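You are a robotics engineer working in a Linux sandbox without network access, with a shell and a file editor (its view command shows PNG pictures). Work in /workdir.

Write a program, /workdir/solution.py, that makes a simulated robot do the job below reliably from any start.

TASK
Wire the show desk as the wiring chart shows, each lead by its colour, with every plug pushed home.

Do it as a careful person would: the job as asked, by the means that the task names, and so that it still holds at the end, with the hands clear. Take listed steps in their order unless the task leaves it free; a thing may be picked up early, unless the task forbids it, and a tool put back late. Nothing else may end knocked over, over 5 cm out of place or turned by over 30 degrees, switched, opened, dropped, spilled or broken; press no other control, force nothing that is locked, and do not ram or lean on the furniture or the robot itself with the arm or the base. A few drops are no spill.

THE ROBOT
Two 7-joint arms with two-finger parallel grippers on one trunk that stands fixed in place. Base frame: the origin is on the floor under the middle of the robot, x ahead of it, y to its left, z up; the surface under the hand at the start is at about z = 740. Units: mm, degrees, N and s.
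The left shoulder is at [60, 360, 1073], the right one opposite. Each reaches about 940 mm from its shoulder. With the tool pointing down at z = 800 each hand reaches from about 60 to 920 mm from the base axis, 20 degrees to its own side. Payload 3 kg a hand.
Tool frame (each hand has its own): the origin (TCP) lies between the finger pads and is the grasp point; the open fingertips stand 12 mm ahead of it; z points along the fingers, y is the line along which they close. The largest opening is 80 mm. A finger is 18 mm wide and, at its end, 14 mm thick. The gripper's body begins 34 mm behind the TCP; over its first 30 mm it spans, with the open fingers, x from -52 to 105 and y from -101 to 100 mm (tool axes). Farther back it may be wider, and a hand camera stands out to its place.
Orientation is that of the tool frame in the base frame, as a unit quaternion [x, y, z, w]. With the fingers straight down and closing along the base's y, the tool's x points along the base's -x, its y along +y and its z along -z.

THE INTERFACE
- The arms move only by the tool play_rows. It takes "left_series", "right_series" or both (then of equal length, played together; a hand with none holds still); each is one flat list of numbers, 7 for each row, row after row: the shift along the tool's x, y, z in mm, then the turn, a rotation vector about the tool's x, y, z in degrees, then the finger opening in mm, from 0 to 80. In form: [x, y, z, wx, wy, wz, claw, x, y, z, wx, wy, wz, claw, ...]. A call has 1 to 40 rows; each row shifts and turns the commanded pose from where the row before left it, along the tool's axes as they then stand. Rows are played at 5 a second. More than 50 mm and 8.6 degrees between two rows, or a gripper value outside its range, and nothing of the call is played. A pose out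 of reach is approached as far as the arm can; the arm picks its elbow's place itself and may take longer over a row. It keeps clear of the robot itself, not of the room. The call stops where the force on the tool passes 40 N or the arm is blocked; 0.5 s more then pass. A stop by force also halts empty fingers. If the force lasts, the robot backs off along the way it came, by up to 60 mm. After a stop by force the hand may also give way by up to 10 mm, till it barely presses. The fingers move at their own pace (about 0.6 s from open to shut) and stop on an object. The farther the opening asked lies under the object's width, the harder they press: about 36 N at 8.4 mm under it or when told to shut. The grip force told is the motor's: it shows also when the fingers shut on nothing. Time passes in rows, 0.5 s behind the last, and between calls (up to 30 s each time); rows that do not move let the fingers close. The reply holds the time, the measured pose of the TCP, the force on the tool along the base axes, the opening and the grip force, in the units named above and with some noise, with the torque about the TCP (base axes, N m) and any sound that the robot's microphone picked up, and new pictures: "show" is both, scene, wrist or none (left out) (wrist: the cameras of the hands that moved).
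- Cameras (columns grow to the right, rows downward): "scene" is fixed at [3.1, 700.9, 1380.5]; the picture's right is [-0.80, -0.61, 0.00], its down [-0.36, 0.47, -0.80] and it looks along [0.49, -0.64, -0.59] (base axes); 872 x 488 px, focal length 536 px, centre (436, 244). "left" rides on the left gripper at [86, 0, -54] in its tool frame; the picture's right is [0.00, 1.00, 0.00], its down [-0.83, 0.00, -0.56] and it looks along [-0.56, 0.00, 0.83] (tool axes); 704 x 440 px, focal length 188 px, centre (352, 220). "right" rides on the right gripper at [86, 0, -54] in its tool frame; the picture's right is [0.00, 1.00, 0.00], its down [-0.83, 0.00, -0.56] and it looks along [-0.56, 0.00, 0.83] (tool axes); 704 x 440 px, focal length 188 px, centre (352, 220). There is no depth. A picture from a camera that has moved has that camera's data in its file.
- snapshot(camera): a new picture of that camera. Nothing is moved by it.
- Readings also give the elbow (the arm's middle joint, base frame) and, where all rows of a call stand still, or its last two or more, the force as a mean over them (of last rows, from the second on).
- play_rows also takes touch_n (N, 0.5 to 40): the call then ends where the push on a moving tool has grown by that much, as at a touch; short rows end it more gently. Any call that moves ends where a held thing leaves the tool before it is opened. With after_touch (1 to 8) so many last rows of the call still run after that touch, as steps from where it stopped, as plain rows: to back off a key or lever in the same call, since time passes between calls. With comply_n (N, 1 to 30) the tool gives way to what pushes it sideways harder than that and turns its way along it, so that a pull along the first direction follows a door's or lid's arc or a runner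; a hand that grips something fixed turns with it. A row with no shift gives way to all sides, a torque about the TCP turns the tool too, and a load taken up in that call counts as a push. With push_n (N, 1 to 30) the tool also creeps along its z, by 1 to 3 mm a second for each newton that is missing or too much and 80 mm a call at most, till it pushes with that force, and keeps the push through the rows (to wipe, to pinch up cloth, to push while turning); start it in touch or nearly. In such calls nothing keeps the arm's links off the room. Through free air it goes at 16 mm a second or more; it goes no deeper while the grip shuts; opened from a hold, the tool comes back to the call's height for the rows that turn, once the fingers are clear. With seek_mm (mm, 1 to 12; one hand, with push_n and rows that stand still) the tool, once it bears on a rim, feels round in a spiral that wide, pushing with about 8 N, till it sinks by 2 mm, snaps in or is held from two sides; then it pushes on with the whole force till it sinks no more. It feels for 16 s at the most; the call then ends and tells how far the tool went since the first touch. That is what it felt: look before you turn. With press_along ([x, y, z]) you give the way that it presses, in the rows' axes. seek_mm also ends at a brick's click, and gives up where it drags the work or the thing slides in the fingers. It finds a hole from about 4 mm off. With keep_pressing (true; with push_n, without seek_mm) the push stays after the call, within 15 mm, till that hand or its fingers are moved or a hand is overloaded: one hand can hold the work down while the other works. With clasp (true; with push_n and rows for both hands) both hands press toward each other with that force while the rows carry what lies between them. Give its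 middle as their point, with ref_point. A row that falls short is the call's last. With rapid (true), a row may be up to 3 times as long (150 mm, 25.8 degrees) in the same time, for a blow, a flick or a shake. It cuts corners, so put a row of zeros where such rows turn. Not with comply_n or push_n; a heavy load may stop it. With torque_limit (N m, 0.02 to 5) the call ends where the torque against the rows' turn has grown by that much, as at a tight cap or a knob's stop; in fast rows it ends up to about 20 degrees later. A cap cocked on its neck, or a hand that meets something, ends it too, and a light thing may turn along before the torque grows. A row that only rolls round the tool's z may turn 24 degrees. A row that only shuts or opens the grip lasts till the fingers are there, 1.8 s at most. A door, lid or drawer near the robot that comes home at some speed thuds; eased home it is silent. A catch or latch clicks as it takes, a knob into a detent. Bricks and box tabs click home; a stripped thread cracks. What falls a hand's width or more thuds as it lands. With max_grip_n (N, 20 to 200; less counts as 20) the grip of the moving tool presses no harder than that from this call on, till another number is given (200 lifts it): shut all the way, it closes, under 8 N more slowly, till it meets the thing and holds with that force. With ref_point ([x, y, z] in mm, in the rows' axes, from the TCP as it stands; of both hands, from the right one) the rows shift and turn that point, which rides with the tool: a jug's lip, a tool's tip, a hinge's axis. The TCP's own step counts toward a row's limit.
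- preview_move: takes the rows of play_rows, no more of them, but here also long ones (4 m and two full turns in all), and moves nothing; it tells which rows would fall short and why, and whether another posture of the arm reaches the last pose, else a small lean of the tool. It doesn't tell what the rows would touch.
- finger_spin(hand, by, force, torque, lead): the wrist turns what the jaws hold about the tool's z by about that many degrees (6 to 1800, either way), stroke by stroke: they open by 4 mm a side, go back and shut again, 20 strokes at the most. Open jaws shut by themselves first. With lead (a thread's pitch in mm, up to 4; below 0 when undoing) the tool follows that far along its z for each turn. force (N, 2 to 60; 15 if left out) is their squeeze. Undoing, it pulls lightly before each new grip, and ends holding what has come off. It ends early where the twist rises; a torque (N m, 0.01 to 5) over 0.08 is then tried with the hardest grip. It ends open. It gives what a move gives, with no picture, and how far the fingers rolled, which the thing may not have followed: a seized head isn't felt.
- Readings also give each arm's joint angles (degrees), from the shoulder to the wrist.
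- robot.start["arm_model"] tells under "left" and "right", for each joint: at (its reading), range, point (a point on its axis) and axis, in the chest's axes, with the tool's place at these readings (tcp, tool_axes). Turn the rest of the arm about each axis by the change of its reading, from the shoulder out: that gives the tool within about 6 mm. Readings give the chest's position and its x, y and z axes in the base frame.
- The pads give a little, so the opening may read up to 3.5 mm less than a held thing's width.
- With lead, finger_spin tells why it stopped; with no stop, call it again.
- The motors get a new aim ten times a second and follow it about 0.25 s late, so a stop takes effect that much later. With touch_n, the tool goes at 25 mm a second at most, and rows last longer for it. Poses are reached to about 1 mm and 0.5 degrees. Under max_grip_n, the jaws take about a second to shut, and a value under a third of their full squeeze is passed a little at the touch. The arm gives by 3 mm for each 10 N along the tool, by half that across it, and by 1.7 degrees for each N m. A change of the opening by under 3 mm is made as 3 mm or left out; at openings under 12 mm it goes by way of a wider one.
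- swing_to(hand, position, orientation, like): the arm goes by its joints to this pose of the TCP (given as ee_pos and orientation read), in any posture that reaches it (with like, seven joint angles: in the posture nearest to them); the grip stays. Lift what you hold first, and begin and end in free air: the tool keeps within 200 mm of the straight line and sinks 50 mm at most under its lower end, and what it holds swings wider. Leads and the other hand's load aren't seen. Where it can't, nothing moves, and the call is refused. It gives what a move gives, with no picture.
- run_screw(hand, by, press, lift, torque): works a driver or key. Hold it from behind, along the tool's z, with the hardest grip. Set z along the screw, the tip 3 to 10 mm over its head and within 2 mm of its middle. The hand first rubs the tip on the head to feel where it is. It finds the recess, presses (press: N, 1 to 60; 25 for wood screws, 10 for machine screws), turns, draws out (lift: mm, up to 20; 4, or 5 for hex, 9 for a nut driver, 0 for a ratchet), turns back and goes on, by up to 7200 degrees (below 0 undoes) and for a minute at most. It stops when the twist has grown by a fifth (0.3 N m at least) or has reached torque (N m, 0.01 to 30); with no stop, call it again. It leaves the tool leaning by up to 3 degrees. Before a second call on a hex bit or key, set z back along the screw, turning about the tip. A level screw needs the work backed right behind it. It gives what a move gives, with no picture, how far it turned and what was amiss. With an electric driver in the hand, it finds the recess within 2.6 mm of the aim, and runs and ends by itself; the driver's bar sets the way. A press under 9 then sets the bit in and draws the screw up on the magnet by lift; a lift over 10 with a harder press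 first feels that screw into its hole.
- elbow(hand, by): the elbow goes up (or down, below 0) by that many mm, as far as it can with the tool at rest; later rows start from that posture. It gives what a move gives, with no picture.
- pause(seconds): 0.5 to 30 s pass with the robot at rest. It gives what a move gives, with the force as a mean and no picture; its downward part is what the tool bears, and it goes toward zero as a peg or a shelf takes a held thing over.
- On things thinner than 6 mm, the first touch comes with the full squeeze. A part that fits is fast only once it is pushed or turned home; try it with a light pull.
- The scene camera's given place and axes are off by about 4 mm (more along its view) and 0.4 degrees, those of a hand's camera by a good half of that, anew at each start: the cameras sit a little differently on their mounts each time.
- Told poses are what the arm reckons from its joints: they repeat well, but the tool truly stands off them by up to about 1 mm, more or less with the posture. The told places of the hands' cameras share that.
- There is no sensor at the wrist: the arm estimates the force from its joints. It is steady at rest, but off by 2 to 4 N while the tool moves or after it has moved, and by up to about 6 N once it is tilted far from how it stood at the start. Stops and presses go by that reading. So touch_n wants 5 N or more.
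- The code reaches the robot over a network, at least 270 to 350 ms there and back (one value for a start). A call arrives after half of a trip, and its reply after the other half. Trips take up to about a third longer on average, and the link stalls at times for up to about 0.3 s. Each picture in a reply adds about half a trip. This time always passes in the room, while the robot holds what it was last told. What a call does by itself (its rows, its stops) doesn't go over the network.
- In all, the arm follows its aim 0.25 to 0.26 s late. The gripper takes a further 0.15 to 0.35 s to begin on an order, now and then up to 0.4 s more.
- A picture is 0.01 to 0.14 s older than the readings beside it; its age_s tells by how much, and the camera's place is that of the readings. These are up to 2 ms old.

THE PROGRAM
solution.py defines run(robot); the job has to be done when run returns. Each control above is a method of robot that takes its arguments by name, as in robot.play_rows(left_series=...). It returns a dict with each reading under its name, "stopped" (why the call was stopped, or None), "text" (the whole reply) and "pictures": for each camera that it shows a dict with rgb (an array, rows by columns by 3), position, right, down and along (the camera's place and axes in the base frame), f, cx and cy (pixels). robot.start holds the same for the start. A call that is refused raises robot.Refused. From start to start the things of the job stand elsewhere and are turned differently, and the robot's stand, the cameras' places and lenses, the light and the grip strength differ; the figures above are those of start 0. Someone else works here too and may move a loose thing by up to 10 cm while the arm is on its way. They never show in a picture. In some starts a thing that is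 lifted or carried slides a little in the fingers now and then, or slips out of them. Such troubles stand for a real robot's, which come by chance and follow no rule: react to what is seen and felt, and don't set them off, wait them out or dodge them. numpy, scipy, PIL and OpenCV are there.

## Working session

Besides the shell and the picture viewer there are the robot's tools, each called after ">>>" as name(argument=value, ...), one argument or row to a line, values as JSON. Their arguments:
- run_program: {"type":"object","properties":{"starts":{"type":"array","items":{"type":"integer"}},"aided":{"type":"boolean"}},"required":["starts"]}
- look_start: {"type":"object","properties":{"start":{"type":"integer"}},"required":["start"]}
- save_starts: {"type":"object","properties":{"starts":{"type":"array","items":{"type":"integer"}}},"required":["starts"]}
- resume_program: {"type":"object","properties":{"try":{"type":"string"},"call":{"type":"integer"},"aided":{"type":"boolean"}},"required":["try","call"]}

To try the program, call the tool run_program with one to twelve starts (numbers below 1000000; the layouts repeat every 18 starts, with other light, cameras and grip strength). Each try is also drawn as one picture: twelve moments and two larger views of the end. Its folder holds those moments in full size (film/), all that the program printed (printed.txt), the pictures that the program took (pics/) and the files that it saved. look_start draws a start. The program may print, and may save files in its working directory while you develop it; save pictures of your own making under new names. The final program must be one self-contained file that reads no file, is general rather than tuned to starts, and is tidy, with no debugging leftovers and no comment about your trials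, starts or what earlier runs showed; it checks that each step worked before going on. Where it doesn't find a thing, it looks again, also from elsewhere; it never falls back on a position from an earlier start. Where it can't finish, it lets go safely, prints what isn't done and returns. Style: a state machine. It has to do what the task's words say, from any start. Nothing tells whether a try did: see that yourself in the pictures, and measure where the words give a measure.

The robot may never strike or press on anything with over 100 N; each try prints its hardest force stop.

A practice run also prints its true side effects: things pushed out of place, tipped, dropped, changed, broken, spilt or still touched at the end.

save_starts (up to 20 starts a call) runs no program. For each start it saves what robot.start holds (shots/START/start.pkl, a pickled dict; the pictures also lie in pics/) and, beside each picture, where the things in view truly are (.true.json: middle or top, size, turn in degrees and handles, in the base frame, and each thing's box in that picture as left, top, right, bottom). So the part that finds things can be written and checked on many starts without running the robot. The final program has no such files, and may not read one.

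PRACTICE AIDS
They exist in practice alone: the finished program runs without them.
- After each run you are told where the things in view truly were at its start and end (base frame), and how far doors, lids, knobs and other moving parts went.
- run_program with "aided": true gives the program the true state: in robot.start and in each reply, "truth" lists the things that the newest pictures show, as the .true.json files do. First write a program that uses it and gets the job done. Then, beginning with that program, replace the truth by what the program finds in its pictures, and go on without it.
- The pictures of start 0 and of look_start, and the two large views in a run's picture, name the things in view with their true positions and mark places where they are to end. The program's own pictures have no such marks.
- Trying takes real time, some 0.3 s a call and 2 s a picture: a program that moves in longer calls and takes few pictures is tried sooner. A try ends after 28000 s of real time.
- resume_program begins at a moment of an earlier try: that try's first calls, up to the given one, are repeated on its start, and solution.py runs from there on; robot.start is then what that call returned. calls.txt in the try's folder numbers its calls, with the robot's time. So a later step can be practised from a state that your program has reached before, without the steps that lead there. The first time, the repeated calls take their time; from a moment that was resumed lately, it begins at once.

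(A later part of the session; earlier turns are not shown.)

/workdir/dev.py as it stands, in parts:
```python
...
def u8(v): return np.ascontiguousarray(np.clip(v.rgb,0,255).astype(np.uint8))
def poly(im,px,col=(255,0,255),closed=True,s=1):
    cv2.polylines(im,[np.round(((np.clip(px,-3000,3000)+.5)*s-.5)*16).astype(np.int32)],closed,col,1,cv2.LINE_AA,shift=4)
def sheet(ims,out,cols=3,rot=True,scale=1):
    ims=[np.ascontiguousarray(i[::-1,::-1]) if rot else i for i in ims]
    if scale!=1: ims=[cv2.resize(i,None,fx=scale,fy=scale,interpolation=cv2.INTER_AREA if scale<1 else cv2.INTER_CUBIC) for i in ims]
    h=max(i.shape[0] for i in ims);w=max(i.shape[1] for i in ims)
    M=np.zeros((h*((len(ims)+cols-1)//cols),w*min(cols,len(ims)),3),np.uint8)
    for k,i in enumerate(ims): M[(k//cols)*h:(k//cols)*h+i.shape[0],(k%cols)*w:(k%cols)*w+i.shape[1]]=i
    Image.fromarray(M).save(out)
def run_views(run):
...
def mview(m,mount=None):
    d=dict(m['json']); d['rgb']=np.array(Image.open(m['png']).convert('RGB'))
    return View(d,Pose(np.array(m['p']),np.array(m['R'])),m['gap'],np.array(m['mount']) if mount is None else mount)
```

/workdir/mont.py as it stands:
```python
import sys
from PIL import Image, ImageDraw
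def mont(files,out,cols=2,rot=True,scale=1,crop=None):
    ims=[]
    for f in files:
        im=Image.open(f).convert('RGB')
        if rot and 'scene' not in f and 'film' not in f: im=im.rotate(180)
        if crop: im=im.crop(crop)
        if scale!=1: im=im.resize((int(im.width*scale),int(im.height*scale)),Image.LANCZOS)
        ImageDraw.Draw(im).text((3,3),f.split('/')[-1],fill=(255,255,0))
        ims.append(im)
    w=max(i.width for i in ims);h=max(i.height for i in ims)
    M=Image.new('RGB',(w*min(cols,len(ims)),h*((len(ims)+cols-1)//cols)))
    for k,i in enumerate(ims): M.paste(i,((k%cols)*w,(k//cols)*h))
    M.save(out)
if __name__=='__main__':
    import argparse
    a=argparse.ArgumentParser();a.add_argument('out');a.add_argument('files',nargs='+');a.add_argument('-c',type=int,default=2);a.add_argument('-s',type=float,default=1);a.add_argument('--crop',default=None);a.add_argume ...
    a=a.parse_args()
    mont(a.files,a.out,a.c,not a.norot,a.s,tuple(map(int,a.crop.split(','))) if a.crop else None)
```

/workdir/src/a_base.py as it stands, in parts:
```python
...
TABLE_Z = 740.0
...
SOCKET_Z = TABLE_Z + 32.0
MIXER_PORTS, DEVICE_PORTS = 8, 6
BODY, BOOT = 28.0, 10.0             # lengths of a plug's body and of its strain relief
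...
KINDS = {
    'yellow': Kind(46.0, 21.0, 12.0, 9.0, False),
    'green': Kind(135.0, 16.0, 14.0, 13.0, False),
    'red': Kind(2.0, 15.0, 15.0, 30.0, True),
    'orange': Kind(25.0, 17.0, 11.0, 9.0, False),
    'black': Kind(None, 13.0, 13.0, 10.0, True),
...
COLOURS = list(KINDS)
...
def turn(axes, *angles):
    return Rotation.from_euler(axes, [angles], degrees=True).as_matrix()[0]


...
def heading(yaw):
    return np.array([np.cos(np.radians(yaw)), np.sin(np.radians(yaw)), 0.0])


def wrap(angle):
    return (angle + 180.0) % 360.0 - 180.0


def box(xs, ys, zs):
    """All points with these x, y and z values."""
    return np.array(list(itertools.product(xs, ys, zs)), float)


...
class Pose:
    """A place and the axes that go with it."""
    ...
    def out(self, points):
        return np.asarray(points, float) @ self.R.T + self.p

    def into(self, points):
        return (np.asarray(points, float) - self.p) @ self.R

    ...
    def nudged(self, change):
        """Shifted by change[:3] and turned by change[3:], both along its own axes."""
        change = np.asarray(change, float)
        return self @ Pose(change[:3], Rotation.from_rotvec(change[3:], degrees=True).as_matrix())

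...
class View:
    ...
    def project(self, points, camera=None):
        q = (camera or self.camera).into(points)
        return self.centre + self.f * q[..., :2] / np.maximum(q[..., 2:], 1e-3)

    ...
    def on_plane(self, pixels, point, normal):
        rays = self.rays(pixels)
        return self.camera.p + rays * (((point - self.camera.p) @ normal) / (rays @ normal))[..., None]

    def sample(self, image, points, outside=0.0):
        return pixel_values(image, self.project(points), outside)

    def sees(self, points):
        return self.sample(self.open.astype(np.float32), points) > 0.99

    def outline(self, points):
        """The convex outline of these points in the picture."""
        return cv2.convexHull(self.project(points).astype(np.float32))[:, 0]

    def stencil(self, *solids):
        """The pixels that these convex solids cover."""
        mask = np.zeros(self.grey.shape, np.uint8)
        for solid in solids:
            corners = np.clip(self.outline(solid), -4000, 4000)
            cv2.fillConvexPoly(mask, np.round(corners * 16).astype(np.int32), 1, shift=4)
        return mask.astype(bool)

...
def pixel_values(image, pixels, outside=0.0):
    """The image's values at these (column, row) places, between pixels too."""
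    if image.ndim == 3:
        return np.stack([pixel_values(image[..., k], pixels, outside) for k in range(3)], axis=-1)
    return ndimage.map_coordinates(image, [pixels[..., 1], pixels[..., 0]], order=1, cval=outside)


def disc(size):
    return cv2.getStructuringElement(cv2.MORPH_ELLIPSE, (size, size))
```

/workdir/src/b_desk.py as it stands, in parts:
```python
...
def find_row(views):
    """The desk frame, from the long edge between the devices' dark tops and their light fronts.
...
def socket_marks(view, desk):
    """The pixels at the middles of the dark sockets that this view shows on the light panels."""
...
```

View /workdir/v/a.png

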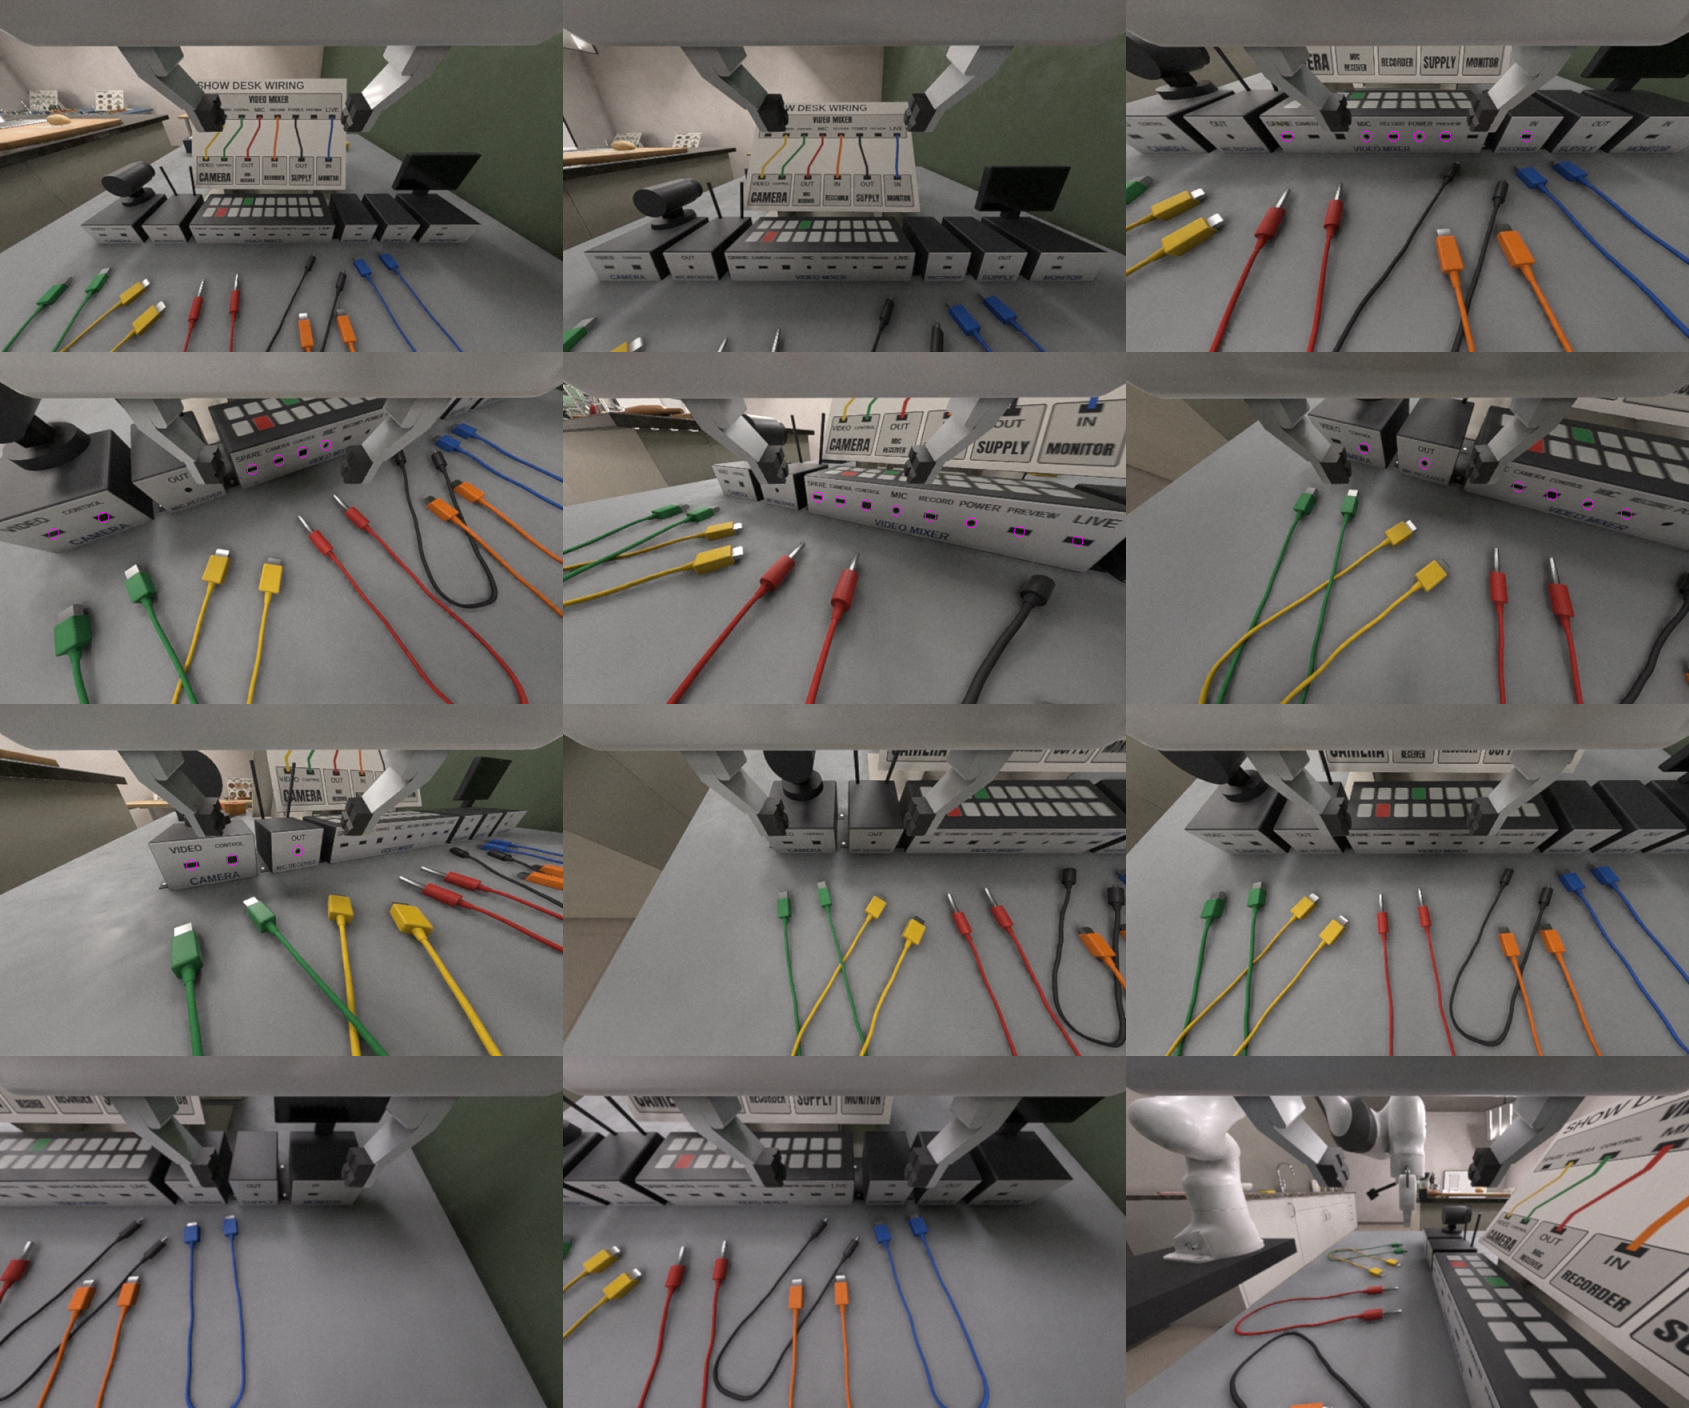

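```bash
cd /workdir; cat >> src/b_desk.py <<'EOF'

def measure_sockets(views, desk):
    """Fits one camera's mount error and the line of sockets to views from several sides.

    Returns the mount error and the sockets' poses from left to right, or None.
    """
    mount, found = np.zeros(6), None
    for _ in range(2):
        marks = []
        for view in views:
            view.camera = view.told.nudged(mount)
            marks += [(desk.into(view.on_plane(pixel, desk.p, desk.R[:, 0]))[1], view, pixel)
                      for pixel in socket_marks(view, desk)]
        marks.sort(key=lambda mark: -mark[0])
        groups = np.split(np.arange(len(marks)), np.flatnonzero(np.diff([m[0] for m in marks]) < -14) + 1)
        groups = [[marks[k] for k in group] for group in groups if len(group) >= 2]
        if len(groups) < 5:
            return None

        def unpack(x):
            frame = desk.nudged([x[6], 0, 0, 0, 0, x[7]])
            return frame, [frame.out([0.0, y, SOCKET_Z]) for y in x[8:]]

        def errors(x):
            cameras = {id(view): view.told.nudged(x[:6]) for view in views}
            misses = [(view.project(point, cameras[id(view)]) - pixel) / 0.4
                      for point, group in zip(unpack(x)[1], groups) for _, view, pixel in group]
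            return np.concatenate([*misses, x[:3] / 5.0, x[3:6] / 0.3])

        first = [*mount, 0.0, 0.0, *(np.median([m[0] for m in group]) for group in groups)]
        fit = least_squares(errors, first, loss='soft_l1')
        mount, (desk, points) = fit.x[:6], unpack(fit.x)
        found = mount, [Pose(point, desk.R) for point in points]
    return found if np.median(np.abs(fit.fun[:-6])) < 2.0 else None

EOF
python3 -c "
from dev import *
np.set_printoptions(precision=2,suppress=True,linewidth=200)
ls0=least_squares
import dev
def ls(*a,**k):
    r=ls0(*a,**k); print('   med',np.median(abs(r.fun[:-6])*.4).round(2),'max',abs(r.fun[:-6]*.4).max().round(2),len(r.fun)//2,end=''); return r
dev.least_squares=ls
for s in (0,8,10,13):
    M=run_views(f'004_start{s}'); desk=find_row([mview(m) for m in M[:2]])
    for h in ('left','right'):
        t=time.time(); r=measure_sockets([mview(m) for m in M if m['tag']=='cal' and m['hand']==h],desk)
        print('\n',s,h,r[0],'x',r[1][0].p[0].round(1),r[1][-1].p[0].round(1),np.array([p.p[1] for p in r[1]]).round(1),round(time.time()-t,1))
"; python3 mont.py v/a.png $(ls runs/004_start*/pics/*right.png | grep -E 'start(0|8)/' | awk -F/ '{a[$2]=$0} END{for(k in a)print a[k]}') --crop 250,60,480,230 -s 3.4
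```

```text
   med 0.04 max 0.2 29   med 0.04 max 0.2 29
 0 left [-1.58  1.84 -7.57  0.03  0.05  0.02] x 544.4 544.7 [397.2 351.2 260.2 178.2 140.3 102.3  64.4  26.4 -11.6 -49.6] 0.9
   med 0.07 max 0.3 25   med 0.07 max 0.29 25
 0 right [-0.16 -1.03 -1.36 -0.03 -0.05  0.28] x 545.0 543.9 [  63.4   25.4  -12.4  -50.4  -88.3 -165.4 -255.4 -345.4] 1.0
   med 0.1 max 0.65 30   med 0.1 max 0.66 30
 8 left [-3.41 -0.97  4.52  0.3   0.07  0.28] x 594.9 594.2 [ 297.2  250.8  159.4   77.4   39.1    1.2  -36.8  -74.6 -112.6 -150.5] 1.0
   med 0.06 max 0.4 25   med 0.06 max 0.41 25
 8 right [-0.38 -1.98 -3.82 -0.12 -0.12  0.11] x 594.7 594.7 [ -35.7  -73.9 -111.8 -149.8 -187.9 -264.8 -355.  -445. ] 0.8
   med 0.21 max 0.81 30   med 0.21 max 0.82 30
 10 left [ 0.47  0.27  1.96 -0.14  0.04 -0.06] x 694.3 695.5 [398.2 352.3 261.2 179.1 140.9 102.8  64.8  26.6 -11.6 -49.9] 0.9
   med 0.08 max 0.32 25   med 0.08 max 0.32 25
 10 right [ 1.46 -1.19  4.78 -0.12 -0.11 -0.12] x 694.3 694.8 [  64.    26.   -11.8  -49.8  -87.9 -165.1 -255.2 -345.3] 0.9
   med 0.06 max 0.28 30   med 0.06 max 0.27 30
 13 left [ 0.11 -1.26 -0.96  0.08  0.14  0.26] x 595.0 594.7 [ 247.5  201.5  110.7   28.6   -9.4  -47.2  -85.3 -123.3 -161.2 -199.2] 0.9
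   med 0.08 max 0.38 25   med 0.09 max 4.35 26
 13 right [ 0.33  0.42 -1.15  0.04 -0.15 -0.08] x 594.9 595.7 [ -86.4 -124.7 -162.  -200.1 -238.  -315.3 -405.1 -495.3] 0.8
```

View /workdir/v/a.png

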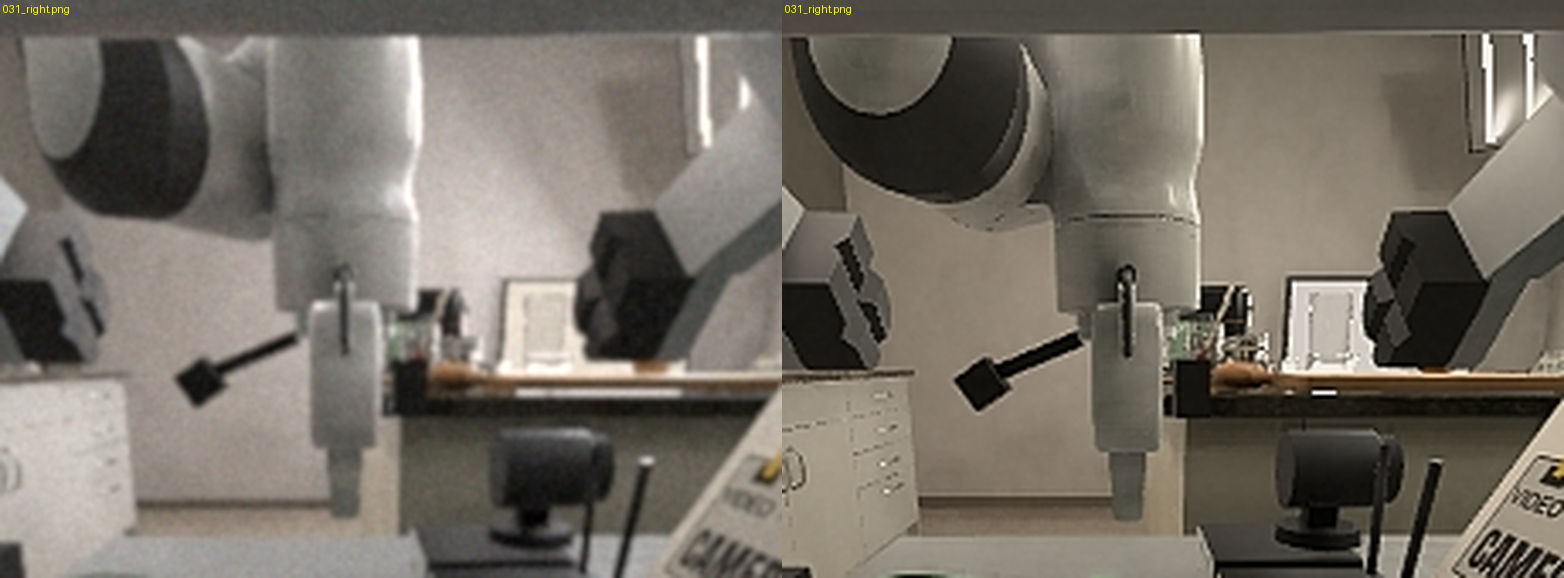

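```bash
cd /workdir; python3 -c "
from dev import *
ims=[]
for s in (0,8,10,13):
    M=run_views(f'004_start{s}'); m=[m for m in M if m['tag']=='chart'][1]
    ims.append(u8(mview(m))[165:325,245:470])
sheet(ims,'v/a.png',2,scale=3.5)
for s in (0,8,10,13):
    M=run_views(f'004_start{s}')
    for m in [m for m in M if m['tag']=='over'][1::2]:
        v=mview(m); out=[]
        tb=np.median(v.rgb[40:200,100:600].reshape(-1,3),0); 
        for t in m['truth']:
            y=t['yaw']+90; P=np.array(t['centre'])+heading(y)*(t['size'][2]/2-KINDS[t['name'].split()[0]].tip-14)+[0,0,5]
            if v.sees(P[None])[0] and t['name'] not in [o[0] for o in out]: out.append((t['name'],v.sample(v.rgb,P[None])[0].round().astype(int).tolist()))
        print(s,m['hand'],tb,out)
"
```

```text
0 left [140. 133. 122.] [('yellow plug', [206, 163, 49]), ('green plug', [127, 145, 118]), ('red plug', [162, 53, 44]), ('orange plug', [194, 103, 40]), ('black plug', [76, 76, 71])]
0 right [122. 118. 109.] [('yellow plug', [190, 151, 41]), ('red plug', [138, 53, 44]), ('orange plug', [197, 106, 50]), ('black plug', [42, 39, 36])]
8 left [110. 114. 115.] [('yellow plug', [178, 155, 57]), ('green plug', [22, 60, 33]), ('red plug', [118, 40, 36]), ('orange plug', [172, 90, 26]), ('black plug', [29, 30, 32])]
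8 right [122. 120. 119.] [('yellow plug', [193, 157, 53]), ('red plug', [153, 60, 54]), ('orange plug', [215, 117, 58]), ('black plug', [40, 39, 37])]
10 left [128. 123. 121.] [('yellow plug', [207, 167, 54]), ('green plug', [69, 129, 80]), ('red plug', [163, 57, 50]), ('orange plug', [200, 104, 36]), ('black plug', [48, 44, 44])]
10 right [124. 120. 124.] [('yellow plug', [185, 151, 54]), ('red plug', [123, 39, 36]), ('orange plug', [204, 109, 52]), ('black plug', [48, 45, 48])]
13 left [109. 107. 103.] [('yellow plug', [178, 145, 50]), ('green plug', [67, 123, 75]), ('red plug', [134, 47, 42]), ('orange plug', [152, 75, 15]), ('black plug', [28, 27, 26])]
13 right [126. 120. 118.] [('yellow plug', [186, 151, 48]), ('red plug', [155, 63, 57]), ('orange plug', [198, 102, 35]), ('black plug', [58, 56, 54])]
```

View /workdir/v/a.png

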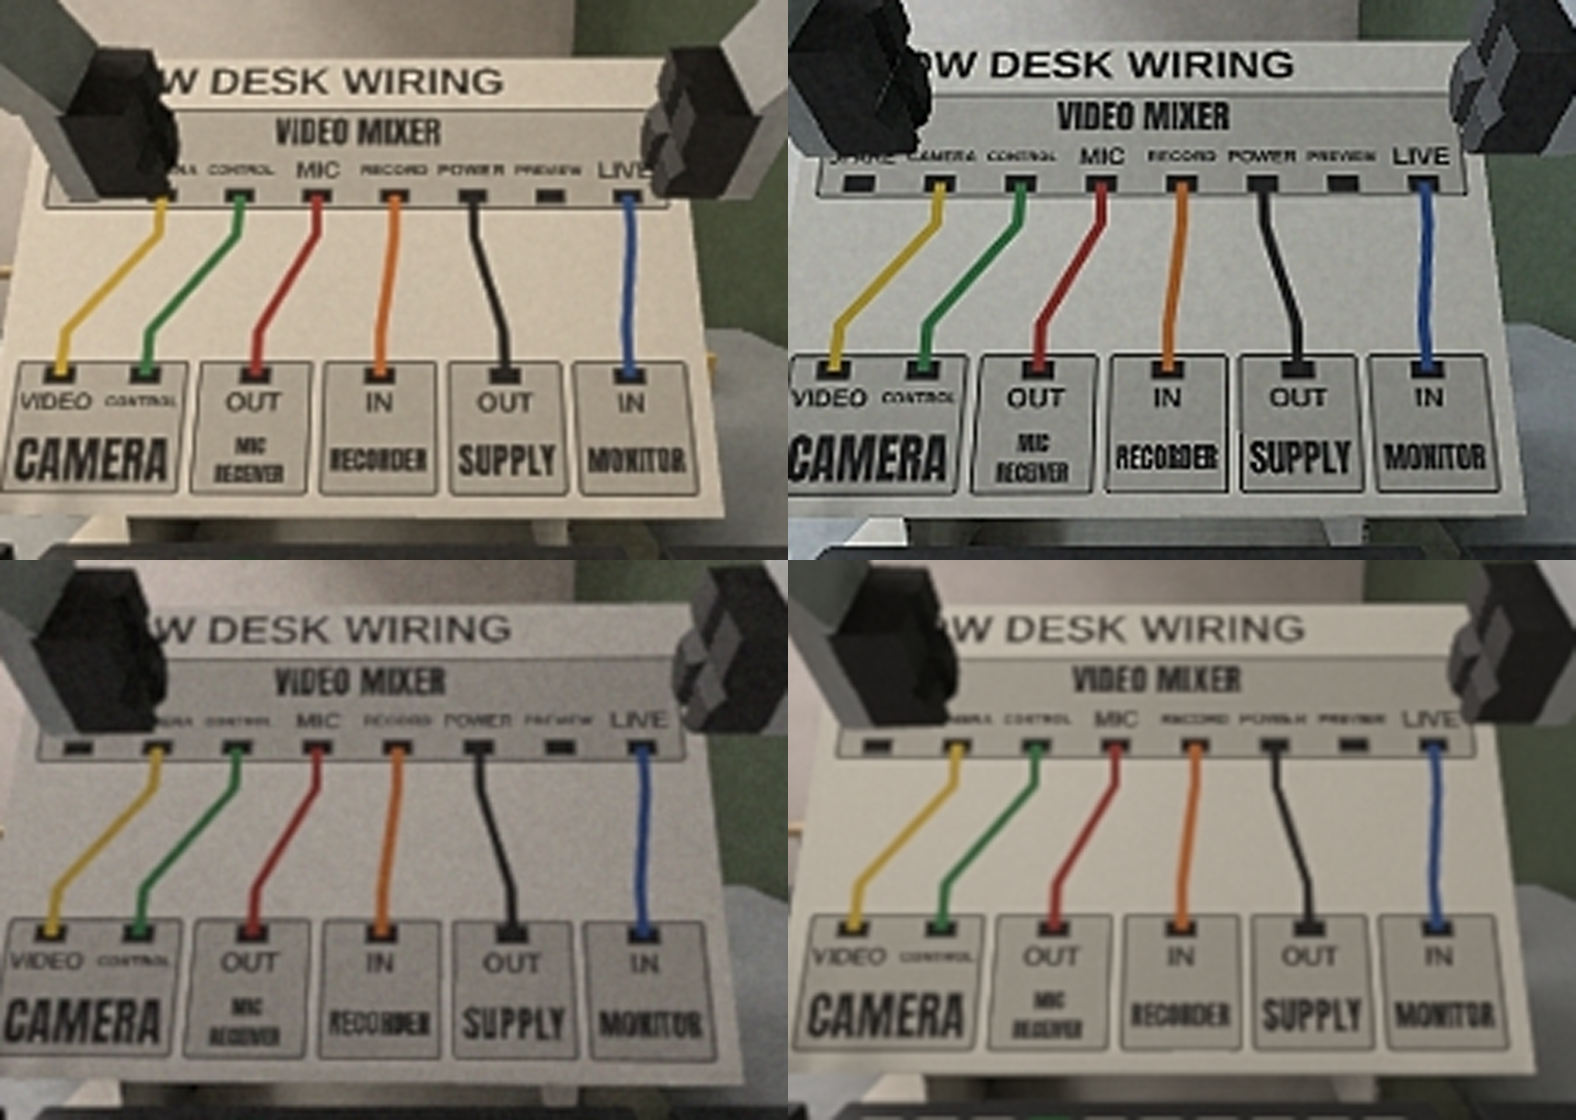

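```bash
cd /workdir; cat > src/c_colour.py <<'EOF'

# ---------------------------------------------------------------------------------- colours

HUE_BANDS = {                       # lowest hue, highest hue, least chroma against the grey level
    'yellow': (36, 66, 0.30), 'green': (100, 170, 0.15), 'red': (-20, 13, 0.25),
    'orange': (13, 36, 0.40), 'blue': (195, 245, 0.22),
}


class Paint:
    """Which pixels of a picture have which lead's colour, once its greys are made neutral."""

    def __init__(self, rgb, usable, span):
        """span: a width in pixels that no black thing of interest fills."""
        grey = rgb.mean(axis=2)
        plain = usable & (grey > 0.8 * np.median(grey[usable])) & (np.ptp(rgb, axis=2) < 0.3 * grey)
        white = np.median(rgb[plain if plain.sum() > 200 else usable], axis=0)
        self.rgb = cv2.GaussianBlur((rgb / np.maximum(white, 1)).astype(np.float32), (0, 0), 0.6)
        self.grey = self.rgb.mean(axis=2)
        hue = cv2.cvtColor(self.rgb, cv2.COLOR_RGB2HSV)[..., 0]
        chroma = np.ptp(self.rgb, axis=2) / np.clip(self.grey * 1.4, 0.5, 1.0)
        self.masks = {colour: ((hue - low) % 360 < high - low) & (chroma > least) & usable
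                      for colour, (low, high, least) in HUE_BANDS.items()}
        self.hued = np.any(list(self.masks.values()), axis=0)
        ground = cv2.morphologyEx(np.minimum(self.grey, 1.15), cv2.MORPH_CLOSE, disc(int(span) | 1))
        self.shade = self.grey / np.maximum(ground, 0.05)
        self.masks['black'] = (self.shade < 0.6) & (np.ptp(self.rgb, axis=2) < 0.13) & usable & ~self.hued

    def strength(self, colour):
        """An image that is about 1 on this colour and 0 on the greys around it."""
        if colour == 'black':
            return -np.log(self.grey + 0.1) / 0.8
        angle = np.radians(KINDS[colour].hue)
        tint = self.rgb @ np.cos(angle - np.radians([0, 120, 240])).astype(np.float32)
        tint /= np.sqrt(self.grey + 0.05)
        own = self.masks[colour]
        tint[self.hued & ~own] = 0
        return np.clip(tint / (np.median(tint[own]) if own.any() else 1.0), -0.2, 1.0)


# ---------------------------------------------------------------------------------- the chart

def read_chart(view, desk):
    """For each colour, the number of its port on the mixer and on the devices, from the left.

    None unless the whole chart shows.
    """
    along, height = np.arange(330.0, -330.0, -1.0), np.arange(1150.0, 800.0, -1.0)
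    points = desk.out(np.stack(np.broadcast_arrays(200.0, along, height[:, None]), axis=-1))
    seen = view.sees(points)
    paint = Paint(view.sample(view.rgb, points), seen, 41)
    ends = []
    for colour in HUE_BANDS:
        parts, _ = ndimage.label(paint.masks[colour])
        strokes = []
        for k, (rows, _) in enumerate(ndimage.find_objects(parts), 1):
            part, tall = parts == k, rows.stop - rows.start
            if tall > 40 and part.sum() < 20 * tall:
                strokes.append([(np.flatnonzero(part[row]).mean(), row) for row in (rows.start, rows.stop - 1)])
        ends += sorted(strokes, key=lambda s: s[0][1] - s[1][1])[:1]
    if len(ends) < 3:
        return None
    ink = paint.rgb.min(axis=2)
    readings = []
    for line, inward, count in zip(np.transpose(ends, (1, 0, 2)), (1, -1), (MIXER_PORTS, DEVICE_PORTS)):
        slope = np.median([(a[1] - b[1]) / (a[0] - b[0] + 1e-6) for a, b in itertools.combinations(line, 2)])
        cols = np.arange(ink.shape[1], dtype=float)
        rows = slope * cols + np.median(line[:, 1] - slope * line[:, 0])
        level = np.min([pixel_values(ink, np.column_stack([cols, rows - inward * d])) for d in (0, 2)], axis=0)
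        paper = np.median(level[int(line[:, 0].min()):int(line[:, 0].max()) + 1])
        runs, _ = ndimage.label(level < 0.6 * paper)
        spans = [s for s, in ndimage.find_objects(runs)]
        width = np.median([min(spans, key=lambda s: abs((s.start + s.stop) / 2 - col)).stop
                           - min(spans, key=lambda s: abs((s.start + s.stop) / 2 - col)).start for col in line[:, 0]])
        ports = [(s.start + s.stop) // 2 for s in spans if 0.7 * width < s.stop - s.start < 1.4 * width
                 and line[:, 0].min() - 8 * width < s.start < line[:, 0].max() + 8 * width]
        reading = {}
        for number, col in enumerate(ports):
            first, last = sorted(int(rows[col] + inward * width * d) for d in (0.65, 1.1))
            stub = np.s_[first:last + 1, max(col - 5, 0):col + 6]
            share = {colour: paint.masks[colour][stub].mean() for colour in COLOURS}
            colour = max(share, key=share.get)
            if share[colour] > 0.2:
                reading.setdefault(colour, []).append(number)
        if len(ports) != count or any(len(reading.get(colour, [])) != 1 for colour in COLOURS):
            return None
        readings.append(reading)
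    return {colour: (readings[0][colour][0], readings[1][colour][0]) for colour in COLOURS}

EOF
cat > src/d_plug.py <<'EOF'

# ---------------------------------------------------------------------------------- the plugs
# A plug's frame has its origin in the middle of the body, x toward the tip and z up.

ON_TABLE = np.array([6.0, 6.0, 2.0, 5.0, 3.0, 12.0])    # how far a fit may stray: shifts, turns
IN_HAND = np.array([2.0, 0.4, 4.0, 1.0, 8.0, 1.0])
IN_SOCKET = np.array([6.0, 0.7, 0.7, 1.0, 1.0, 1.5])


def rod(radii_at):
    """The rims of a round solid along x, from pairs of x and radius."""
    angles = np.linspace(0, 2 * np.pi, 24, endpoint=False)
    return np.vstack([np.column_stack([np.full(24, x), r * np.cos(angles), r * np.sin(angles)])
                      for x, r in radii_at])


def body_points(kind):
    if kind.round:
        r, x = kind.width / 2, BODY / 2
        return rod([(-x, r - 0.5), (0.5 - x, r), (x - 0.5, r), (x, r - 0.5)])
    half, bevel = np.array([BODY, kind.width, kind.height]) / 2, 0.7
    return np.vstack([box([-1, 1], [-1, 1], [-1, 1]) * (half - bevel * (1 - axis)) for axis in np.eye(3)])


def tip_points(kind):
    if kind.round:
        return rod([(BODY / 2, 3.2), (BODY / 2 + kind.tip, 3.2)])
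    return box([BODY / 2, BODY / 2 + kind.tip], np.array([-1, 1]) * (kind.width / 2 - 2.5),
               np.array([-1, 1]) * (kind.height / 2 - 2.5))


BOOT_POINTS = rod([(-BODY / 2, 3.4), (-BODY / 2 - BOOT, 2.6)])


@dataclass
class Plug:
    colour: str
    pose: Pose
    match: float = 0.0              # the share of its outline that the picture bears out

    @property
    def kind(self):
        return KINDS[self.colour]


def fit_plug(view, paint, colour, guess, freedom, hidden=None, reach=5.0):
    """Moves a plug from the guessed pose till its outline lies on the picture's edges."""
    kind = KINDS[colour]
    strength, body = paint.strength(colour), body_points(kind)
    hidden = ~view.open if hidden is None else hidden
    foreign = (hidden | (paint.hued & ~paint.masks[colour])).astype(np.float32)
    change, match = np.zeros(6), 0.0
    for span in (reach, reach, 3.0, 2.0, 2.0):
        pose = guess.nudged(change)
        hull = cv2.convexHull(view.project(pose.out(body)).astype(np.float32), returnPoints=False)[:, 0]
        points, normals = [], []
        for a, b in zip(body[hull], body[np.roll(hull, -1)]):
            start, end = view.project(pose.out([a, b]))
            length = np.linalg.norm(end - start)
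            count = max(int(round(length / 1.5)), int(length > 0.7))
            points += [a + (b - a) * (k + 0.5) / count for k in range(count)]
            normals += [np.array([end[1] - start[1], start[0] - end[0]]) / (length + 1e-9)] * count
        if not 8 < len(points) < 600:
            return Plug(colour, guess)
        points, normals = np.array(points), np.array(normals)
        pixels = view.project(pose.out(points))
        covers = [view.outline(pose.out(BOOT_POINTS))]
        if colour == 'black':
            covers.append(view.outline(pose.out(tip_points(kind))))
        free = np.array([all(cv2.pointPolygonTest(c, tuple(map(float, p)), True) < -1.5 for c in covers)
                         for p in pixels + normals])
        free &= pixel_values(foreign, pixels + 1.5 * normals, 1.0) + pixel_values(foreign, pixels - normals, 1.0) < 0.2
        if free.sum() < 8:
            return Plug(colour, pose)
        points, normals, pixels = points[free], normals[free], pixels[free]
        steps = np.arange(-span - 1, span + 1.01, 0.25)
        profile = pixel_values(strength, pixels[:, None] + steps[:, None] * normals[:, None])
        drop, steps = profile[:, :-8] - profile[:, 8:], steps[4:-4]
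        peak = (drop * (1 - 0.3 * (steps / span) ** 2)).argmax(axis=1)
        height = drop[np.arange(len(peak)), peak]
        near = np.clip(drop - 0.7 * height[:, None], 0, None) * (np.abs(steps - steps[peak][:, None]) < 1.6)
        target = pixels + normals * ((near @ steps) / (near.sum(axis=1) + 1e-9))[:, None]
        weight = np.clip(height / 0.3, 0, 1) * (height > 0.1)

        def misses(x):
            return ((view.project(guess.nudged(x).out(points)) - target) * normals).sum(axis=1)

        change = least_squares(lambda x: np.concatenate([misses(x) * weight / 0.7, x / freedom]),
                               change, loss='soft_l1', xtol=1e-3, ftol=1e-3, max_nfev=8).x
        match = np.mean(weight * (np.abs(misses(change)) < 1.0))
    return Plug(colour, guess.nudged(change), match)


def tail_share(view, paint, plug):
    """How well the picture shows a cord of the plug's colour behind it and none ahead of it."""
    own = paint.masks[plug.colour].astype(np.float32)
    covered = (paint.hued & ~paint.masks[plug.colour]) | ~view.open
    own[covered] = 0.5
    shares = []
    for way in (-1, 1):
        steps = np.arange(3.0, 28.0, 2.0)
        bends = np.arange(-4, 5)[:, None] * 2.0 * (np.clip(steps - BOOT, 0, None) / 18) ** 1.5
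        line = np.stack(np.broadcast_arrays(way * (BODY / 2 + steps), bends, -steps / 12), axis=-1)
        shares.append(view.sample(own, plug.pose.out(line), 0.5).mean(axis=1).max())
    return shares[0] - 0.5 * shares[1]


def find_plugs(view, paint, desk, colour, around=None):
    """The loose plugs of this colour on the table, best first; around: only near that place."""
    kind, cell = KINDS[colour], 1.5
    middle, half = (view.camera.p, 450.0) if around is None else (around, 45.0)
    x, y, _ = desk.into(middle)
    grid = np.stack(np.broadcast_arrays(np.arange(max(x - half, -420), min(x + half, -6), cell)[:, None],
                                        np.arange(y - half, y + half, cell), TABLE_Z + kind.height / 2), axis=-1)
    points = desk.out(grid)
    own = paint.masks[colour].astype(np.float32)
    fill = ndimage.gaussian_filter(view.sample(own, points), 4.0 / cell)
    fill -= 0.5 * ndimage.uniform_filter(fill, int(50 / cell))
    peaks = np.argwhere((fill > 0.5) & (fill == ndimage.maximum_filter(fill, int(16 / cell))))
    inside = box(np.linspace(-12, 12, 7), np.linspace(-1, 1, 3) * (kind.width / 2 - 2), [0])
    beside = box(np.linspace(-12, 12, 7), np.array([-1, 1]) * (kind.width / 2 + 4), [0])
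    tail = box(np.arange(-17, -38, -4), [0], [-1])
    plugs = []
    for peak in sorted(map(tuple, peaks), key=lambda peak: -fill[peak])[:8]:
        if any(np.linalg.norm(plug.pose.p - points[peak]) < 14 for plug in plugs):
            continue
        yaws = np.arange(0.0, 360.0, 6.0)
        axes = np.array([turn('Z', yaw) for yaw in yaws])
        shifts = box(np.arange(-9, 10, 3), [-2, 0, 2], [0])

        def cover(local):
            places = np.einsum('yij,skj->yski', axes, shifts[:, None] + local) + points[peak]
            return view.sample(own, places).mean(axis=2)

        score = cover(inside) - 0.6 * cover(beside) + 0.5 * cover(tail) - 0.3 * cover(tail[:2] * [-1, 1, 1])
        k, j = np.unravel_index(score.argmax(), score.shape)
        plug = fit_plug(view, paint, colour, Pose(points[peak] + axes[k] @ shifts[j], axes[k]), ON_TABLE)
        back = Plug(colour, plug.pose.nudged([0, 0, 0, 0, 0, 180]), plug.match)
        plug = max(plug, back, key=lambda candidate: tail_share(view, paint, candidate))
        body = view.stencil(plug.pose.out(body_points(kind))) & view.open & ~(paint.hued & ~paint.masks[colour])
        if plug.match > 0.5 and body.sum() > 40 and own[body].mean() > 0.6 and tail_share(view, paint, plug) > 0.2:
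            plugs.append(plug)
    plugs.sort(key=lambda plug: -plug.match)
    return [plug for k, plug in enumerate(plugs)
            if all(np.linalg.norm(plug.pose.p - better.pose.p) > 11 for better in plugs[:k])]


def paint_table(view):
    height = max(view.camera.p[2] - TABLE_Z, 60.0)
    return Paint(view.rgb, view.open, np.clip(45 * view.f / height, 25, 75))

EOF
cat >> dev.py <<'EOF'
np.set_printoptions(precision=1,suppress=True,linewidth=200)
def draw_plug(im,v,pl,s=1,col=(255,0,255)):
    for P in (body_points(pl.kind),BOOT_POINTS,tip_points(pl.kind)): poly(im,v.outline(pl.pose.out(P)),col,s=s)
PAL=dict(yellow=(255,255,0),green=(0,200,0),red=(255,0,0),orange=(255,130,0),black=(0,0,0),blue=(0,80,255))
def paint_im(p):
    im=np.full(p.grey.shape+(3,),200,np.uint8)
    for c,m in p.masks.items(): im[m]=PAL[c]
    return im
def true_plug(t):
    c=t['name'].split()[0]; y=t['yaw']+90
    return Plug(c,Pose(np.array(t['centre'])+heading(y)*(t['size'][2]/2-KINDS[c].tip-14),turn('Z',y)))
EOF
cat > t1.py <<'EOF'
from dev import *
ims=[]
for s in (0,8,10,13):
    M=run_views(f'004_start{s}'); desk=find_row([mview(m) for m in M[:2]])
    print(s,[read_chart(mview(m),desk) for m in M if m['tag']=='chart'])
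    for h in ('left','right'):
        mount,socks=measure_sockets([mview(m) for m in M if m['tag']=='cal' and m['hand']==h],desk)
        for m in [m for m in M if m['tag']=='over' and m['hand']==h]:
            v=mview(m,mount); t=time.time(); p=paint_table(v); im=u8(v); T=[true_plug(t) for t in m['truth']]; o=[]
            for c in COLOURS:
                for pl in find_plugs(v,p,desk,c):
                    draw_plug(im,v,pl)
                    tt=[t for t in T if t.colour==c and np.linalg.norm(t.pose.p-pl.pose.p)<20]
                    o.append(f"{c[:3]} {pl.match:.2f}"+(f" {pl.pose.p-tt[0].pose.p} {wrap(pl.pose.yaw-tt[0].pose.yaw):.0f}" if tt else ' ?'))
            if s in (8,10): print('  ',h,round(time.time()-t,1),'; '.join(o))
            if s==8 : ims+=[im,paint_im(p)]
sheet(ims[2:],'v/a.png',2)
EOF
python3 t1.py
```

```text
0 [None, None]
8 [None, None]
   left 1.1 yel 1.00 [ 1.1 -2.6 -3.6] -0; yel 1.00 [ 0.8 -2.5 -2.1] 0; gre 1.00 [-0.3 -0.1 -2. ] 0; gre 1.00 [-0.1  0.6 -2.6] 1; red 1.00 [ 0.1 -2.3 -1.3] -1; red 1.00 [ 0.5 -2.7 -0.6] -1; ora 0.96 [-0.2  0.5  2. ] 6; bla 1.00 [ 1.3 -4.2 -1.5] 0; bla 1.00 [ 0.4 -0.8  0.7] 0; bla 0.59 [-12.    1.3   0.5] 161
   left 1.4 yel 1.00 [ 1.4  1.  -4.8] 1; yel 1.00 [ 1.7  3.9 -7.4] 1; gre 1.00 [ 0.5  6.  -4.3] 2; gre 0.97 [  0.   12.7 -11.5] 10; red 1.00 [ 0.4 -1.2 -0.1] 0; red 1.00 [ 0.2 -0.1 -0.7] 0; ora 0.98 [-0.7 -1.6 -0.4] -1; ora 0.97 [-0.5 -1.4  0.7] 1; bla 1.00 [ 0.7 -1.7 -0.2] 0; bla 1.00 [ 1.2 -2.3 -1. ] 1; bla 0.56 ?; bla 0.52 ?; blu 1.00 ?; blu 0.85 ?
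   right 1.2 red 1.00 [ 1.9  7.1 -4.3] -3; red 0.99 [ 1.2  7.5 -3. ] -7; red 0.80 ?; ora 0.97 [ 0.1  3.2 -1.6] -1; ora 0.92 [ 0.3  2.8 -1.8] 0; bla 1.00 [ 1.   0.4 -0.3] 5; bla 0.97 [ 1.2  0.7 -0.5] -1; bla 0.82 ?; blu 0.98 ?; blu 0.98 ?
   right 1.1 yel 0.97 [ 1.4  5.5 -3.5] -2; yel 0.95 [ 1.9  6.8 -5.5] -1; red 1.00 [ 1.8  2.  -2.5] 0; red 1.00 [ 1.3  3.  -1.9] -0; ora 1.00 [ 0.3 -0.   5.3] -0; ora 1.00 [0.2 0.8 2.2] 1; bla 1.00 [ 2.9  0.  -3.1] -0; bla 1.00 [ 3.2  0.7 -3.8] 0; bla 0.68 ?; bla 0.61 ?; bla 0.58 ?; bla 0.56 ?; blu 1.00 ?; blu 1.00 ?
10 [None, None]
   left 1.0 yel 0.98 [ 0.9 -0.8 -1.3] -0; yel 0.98 [0.8 0.4 0.2] 0; gre 1.00 [  3.4   5.3 -10.8] 0; gre 0.98 [ 3.3  1.9 -8.3] -1; red 1.00 [ 0.2 -0.1  0.1] -0; red 1.00 [ 0.5 -0.7  0.5] 0; ora 0.95 [-0.2 -1.  -0.2] -4; bla 1.00 [ 2.5 -5.4 -1.3] -1; bla 1.00 [ 1.1 -2.6  0.7] -3; bla 0.84 ?; bla 0.73 ?
   left 1.5 yel 0.98 [ 0.8  4.6 -6.7] -0; yel 0.96 [ 1.4  5.3 -5. ] -1; gre 1.00 ?; gre 0.98 ?; red 1.00 [0.4 0.6 0.2] -0; red 1.00 [ 0.2  1.3 -0.3] -0; ora 0.98 [ 0.   0.2 -0.7] -0; ora 0.97 [0.7 0.2 0.1] -1; bla 1.00 [ 1.1 -0.8  0.2] -1; bla 1.00 [ 2.7 -2.4 -2.7] -1; bla 0.63 ?; bla 0.60 ?; blu 0.98 ?; blu 0.98 ?
   right 0.8 red 1.00 [ 1.3 10.1 -5.3] -2; ora 0.98 [ 0.   3.8 -2.8] -1; ora 0.98 [ 0.9  2.5 -0.5] -3; bla 0.98 [ 1.  -0.1  0.3] -1; bla 0.73 ?; bla 0.69 [ 0.8  2.6 -4.8] -3; bla 0.55 ?; blu 1.00 ?; blu 0.98 ?
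   right 1.1 yel 0.90 ?; yel 0.85 ?; red 1.00 [ 1.4  3.6 -3.8] 0; red 1.00 [ 0.9  4.1 -2.9] 3; ora 1.00 [0.5 0.4 2.7] 1; ora 0.98 [-0.1  0.9 -1.9] 1; bla 0.99 [ 1.6 -0.7 -1. ] -0; bla 0.93 [ 2.8 -2.3 -4. ] -4; bla 0.67 ?; bla 0.62 ?; blu 1.00 ?; blu 1.00 ?
13 [None, None]
```

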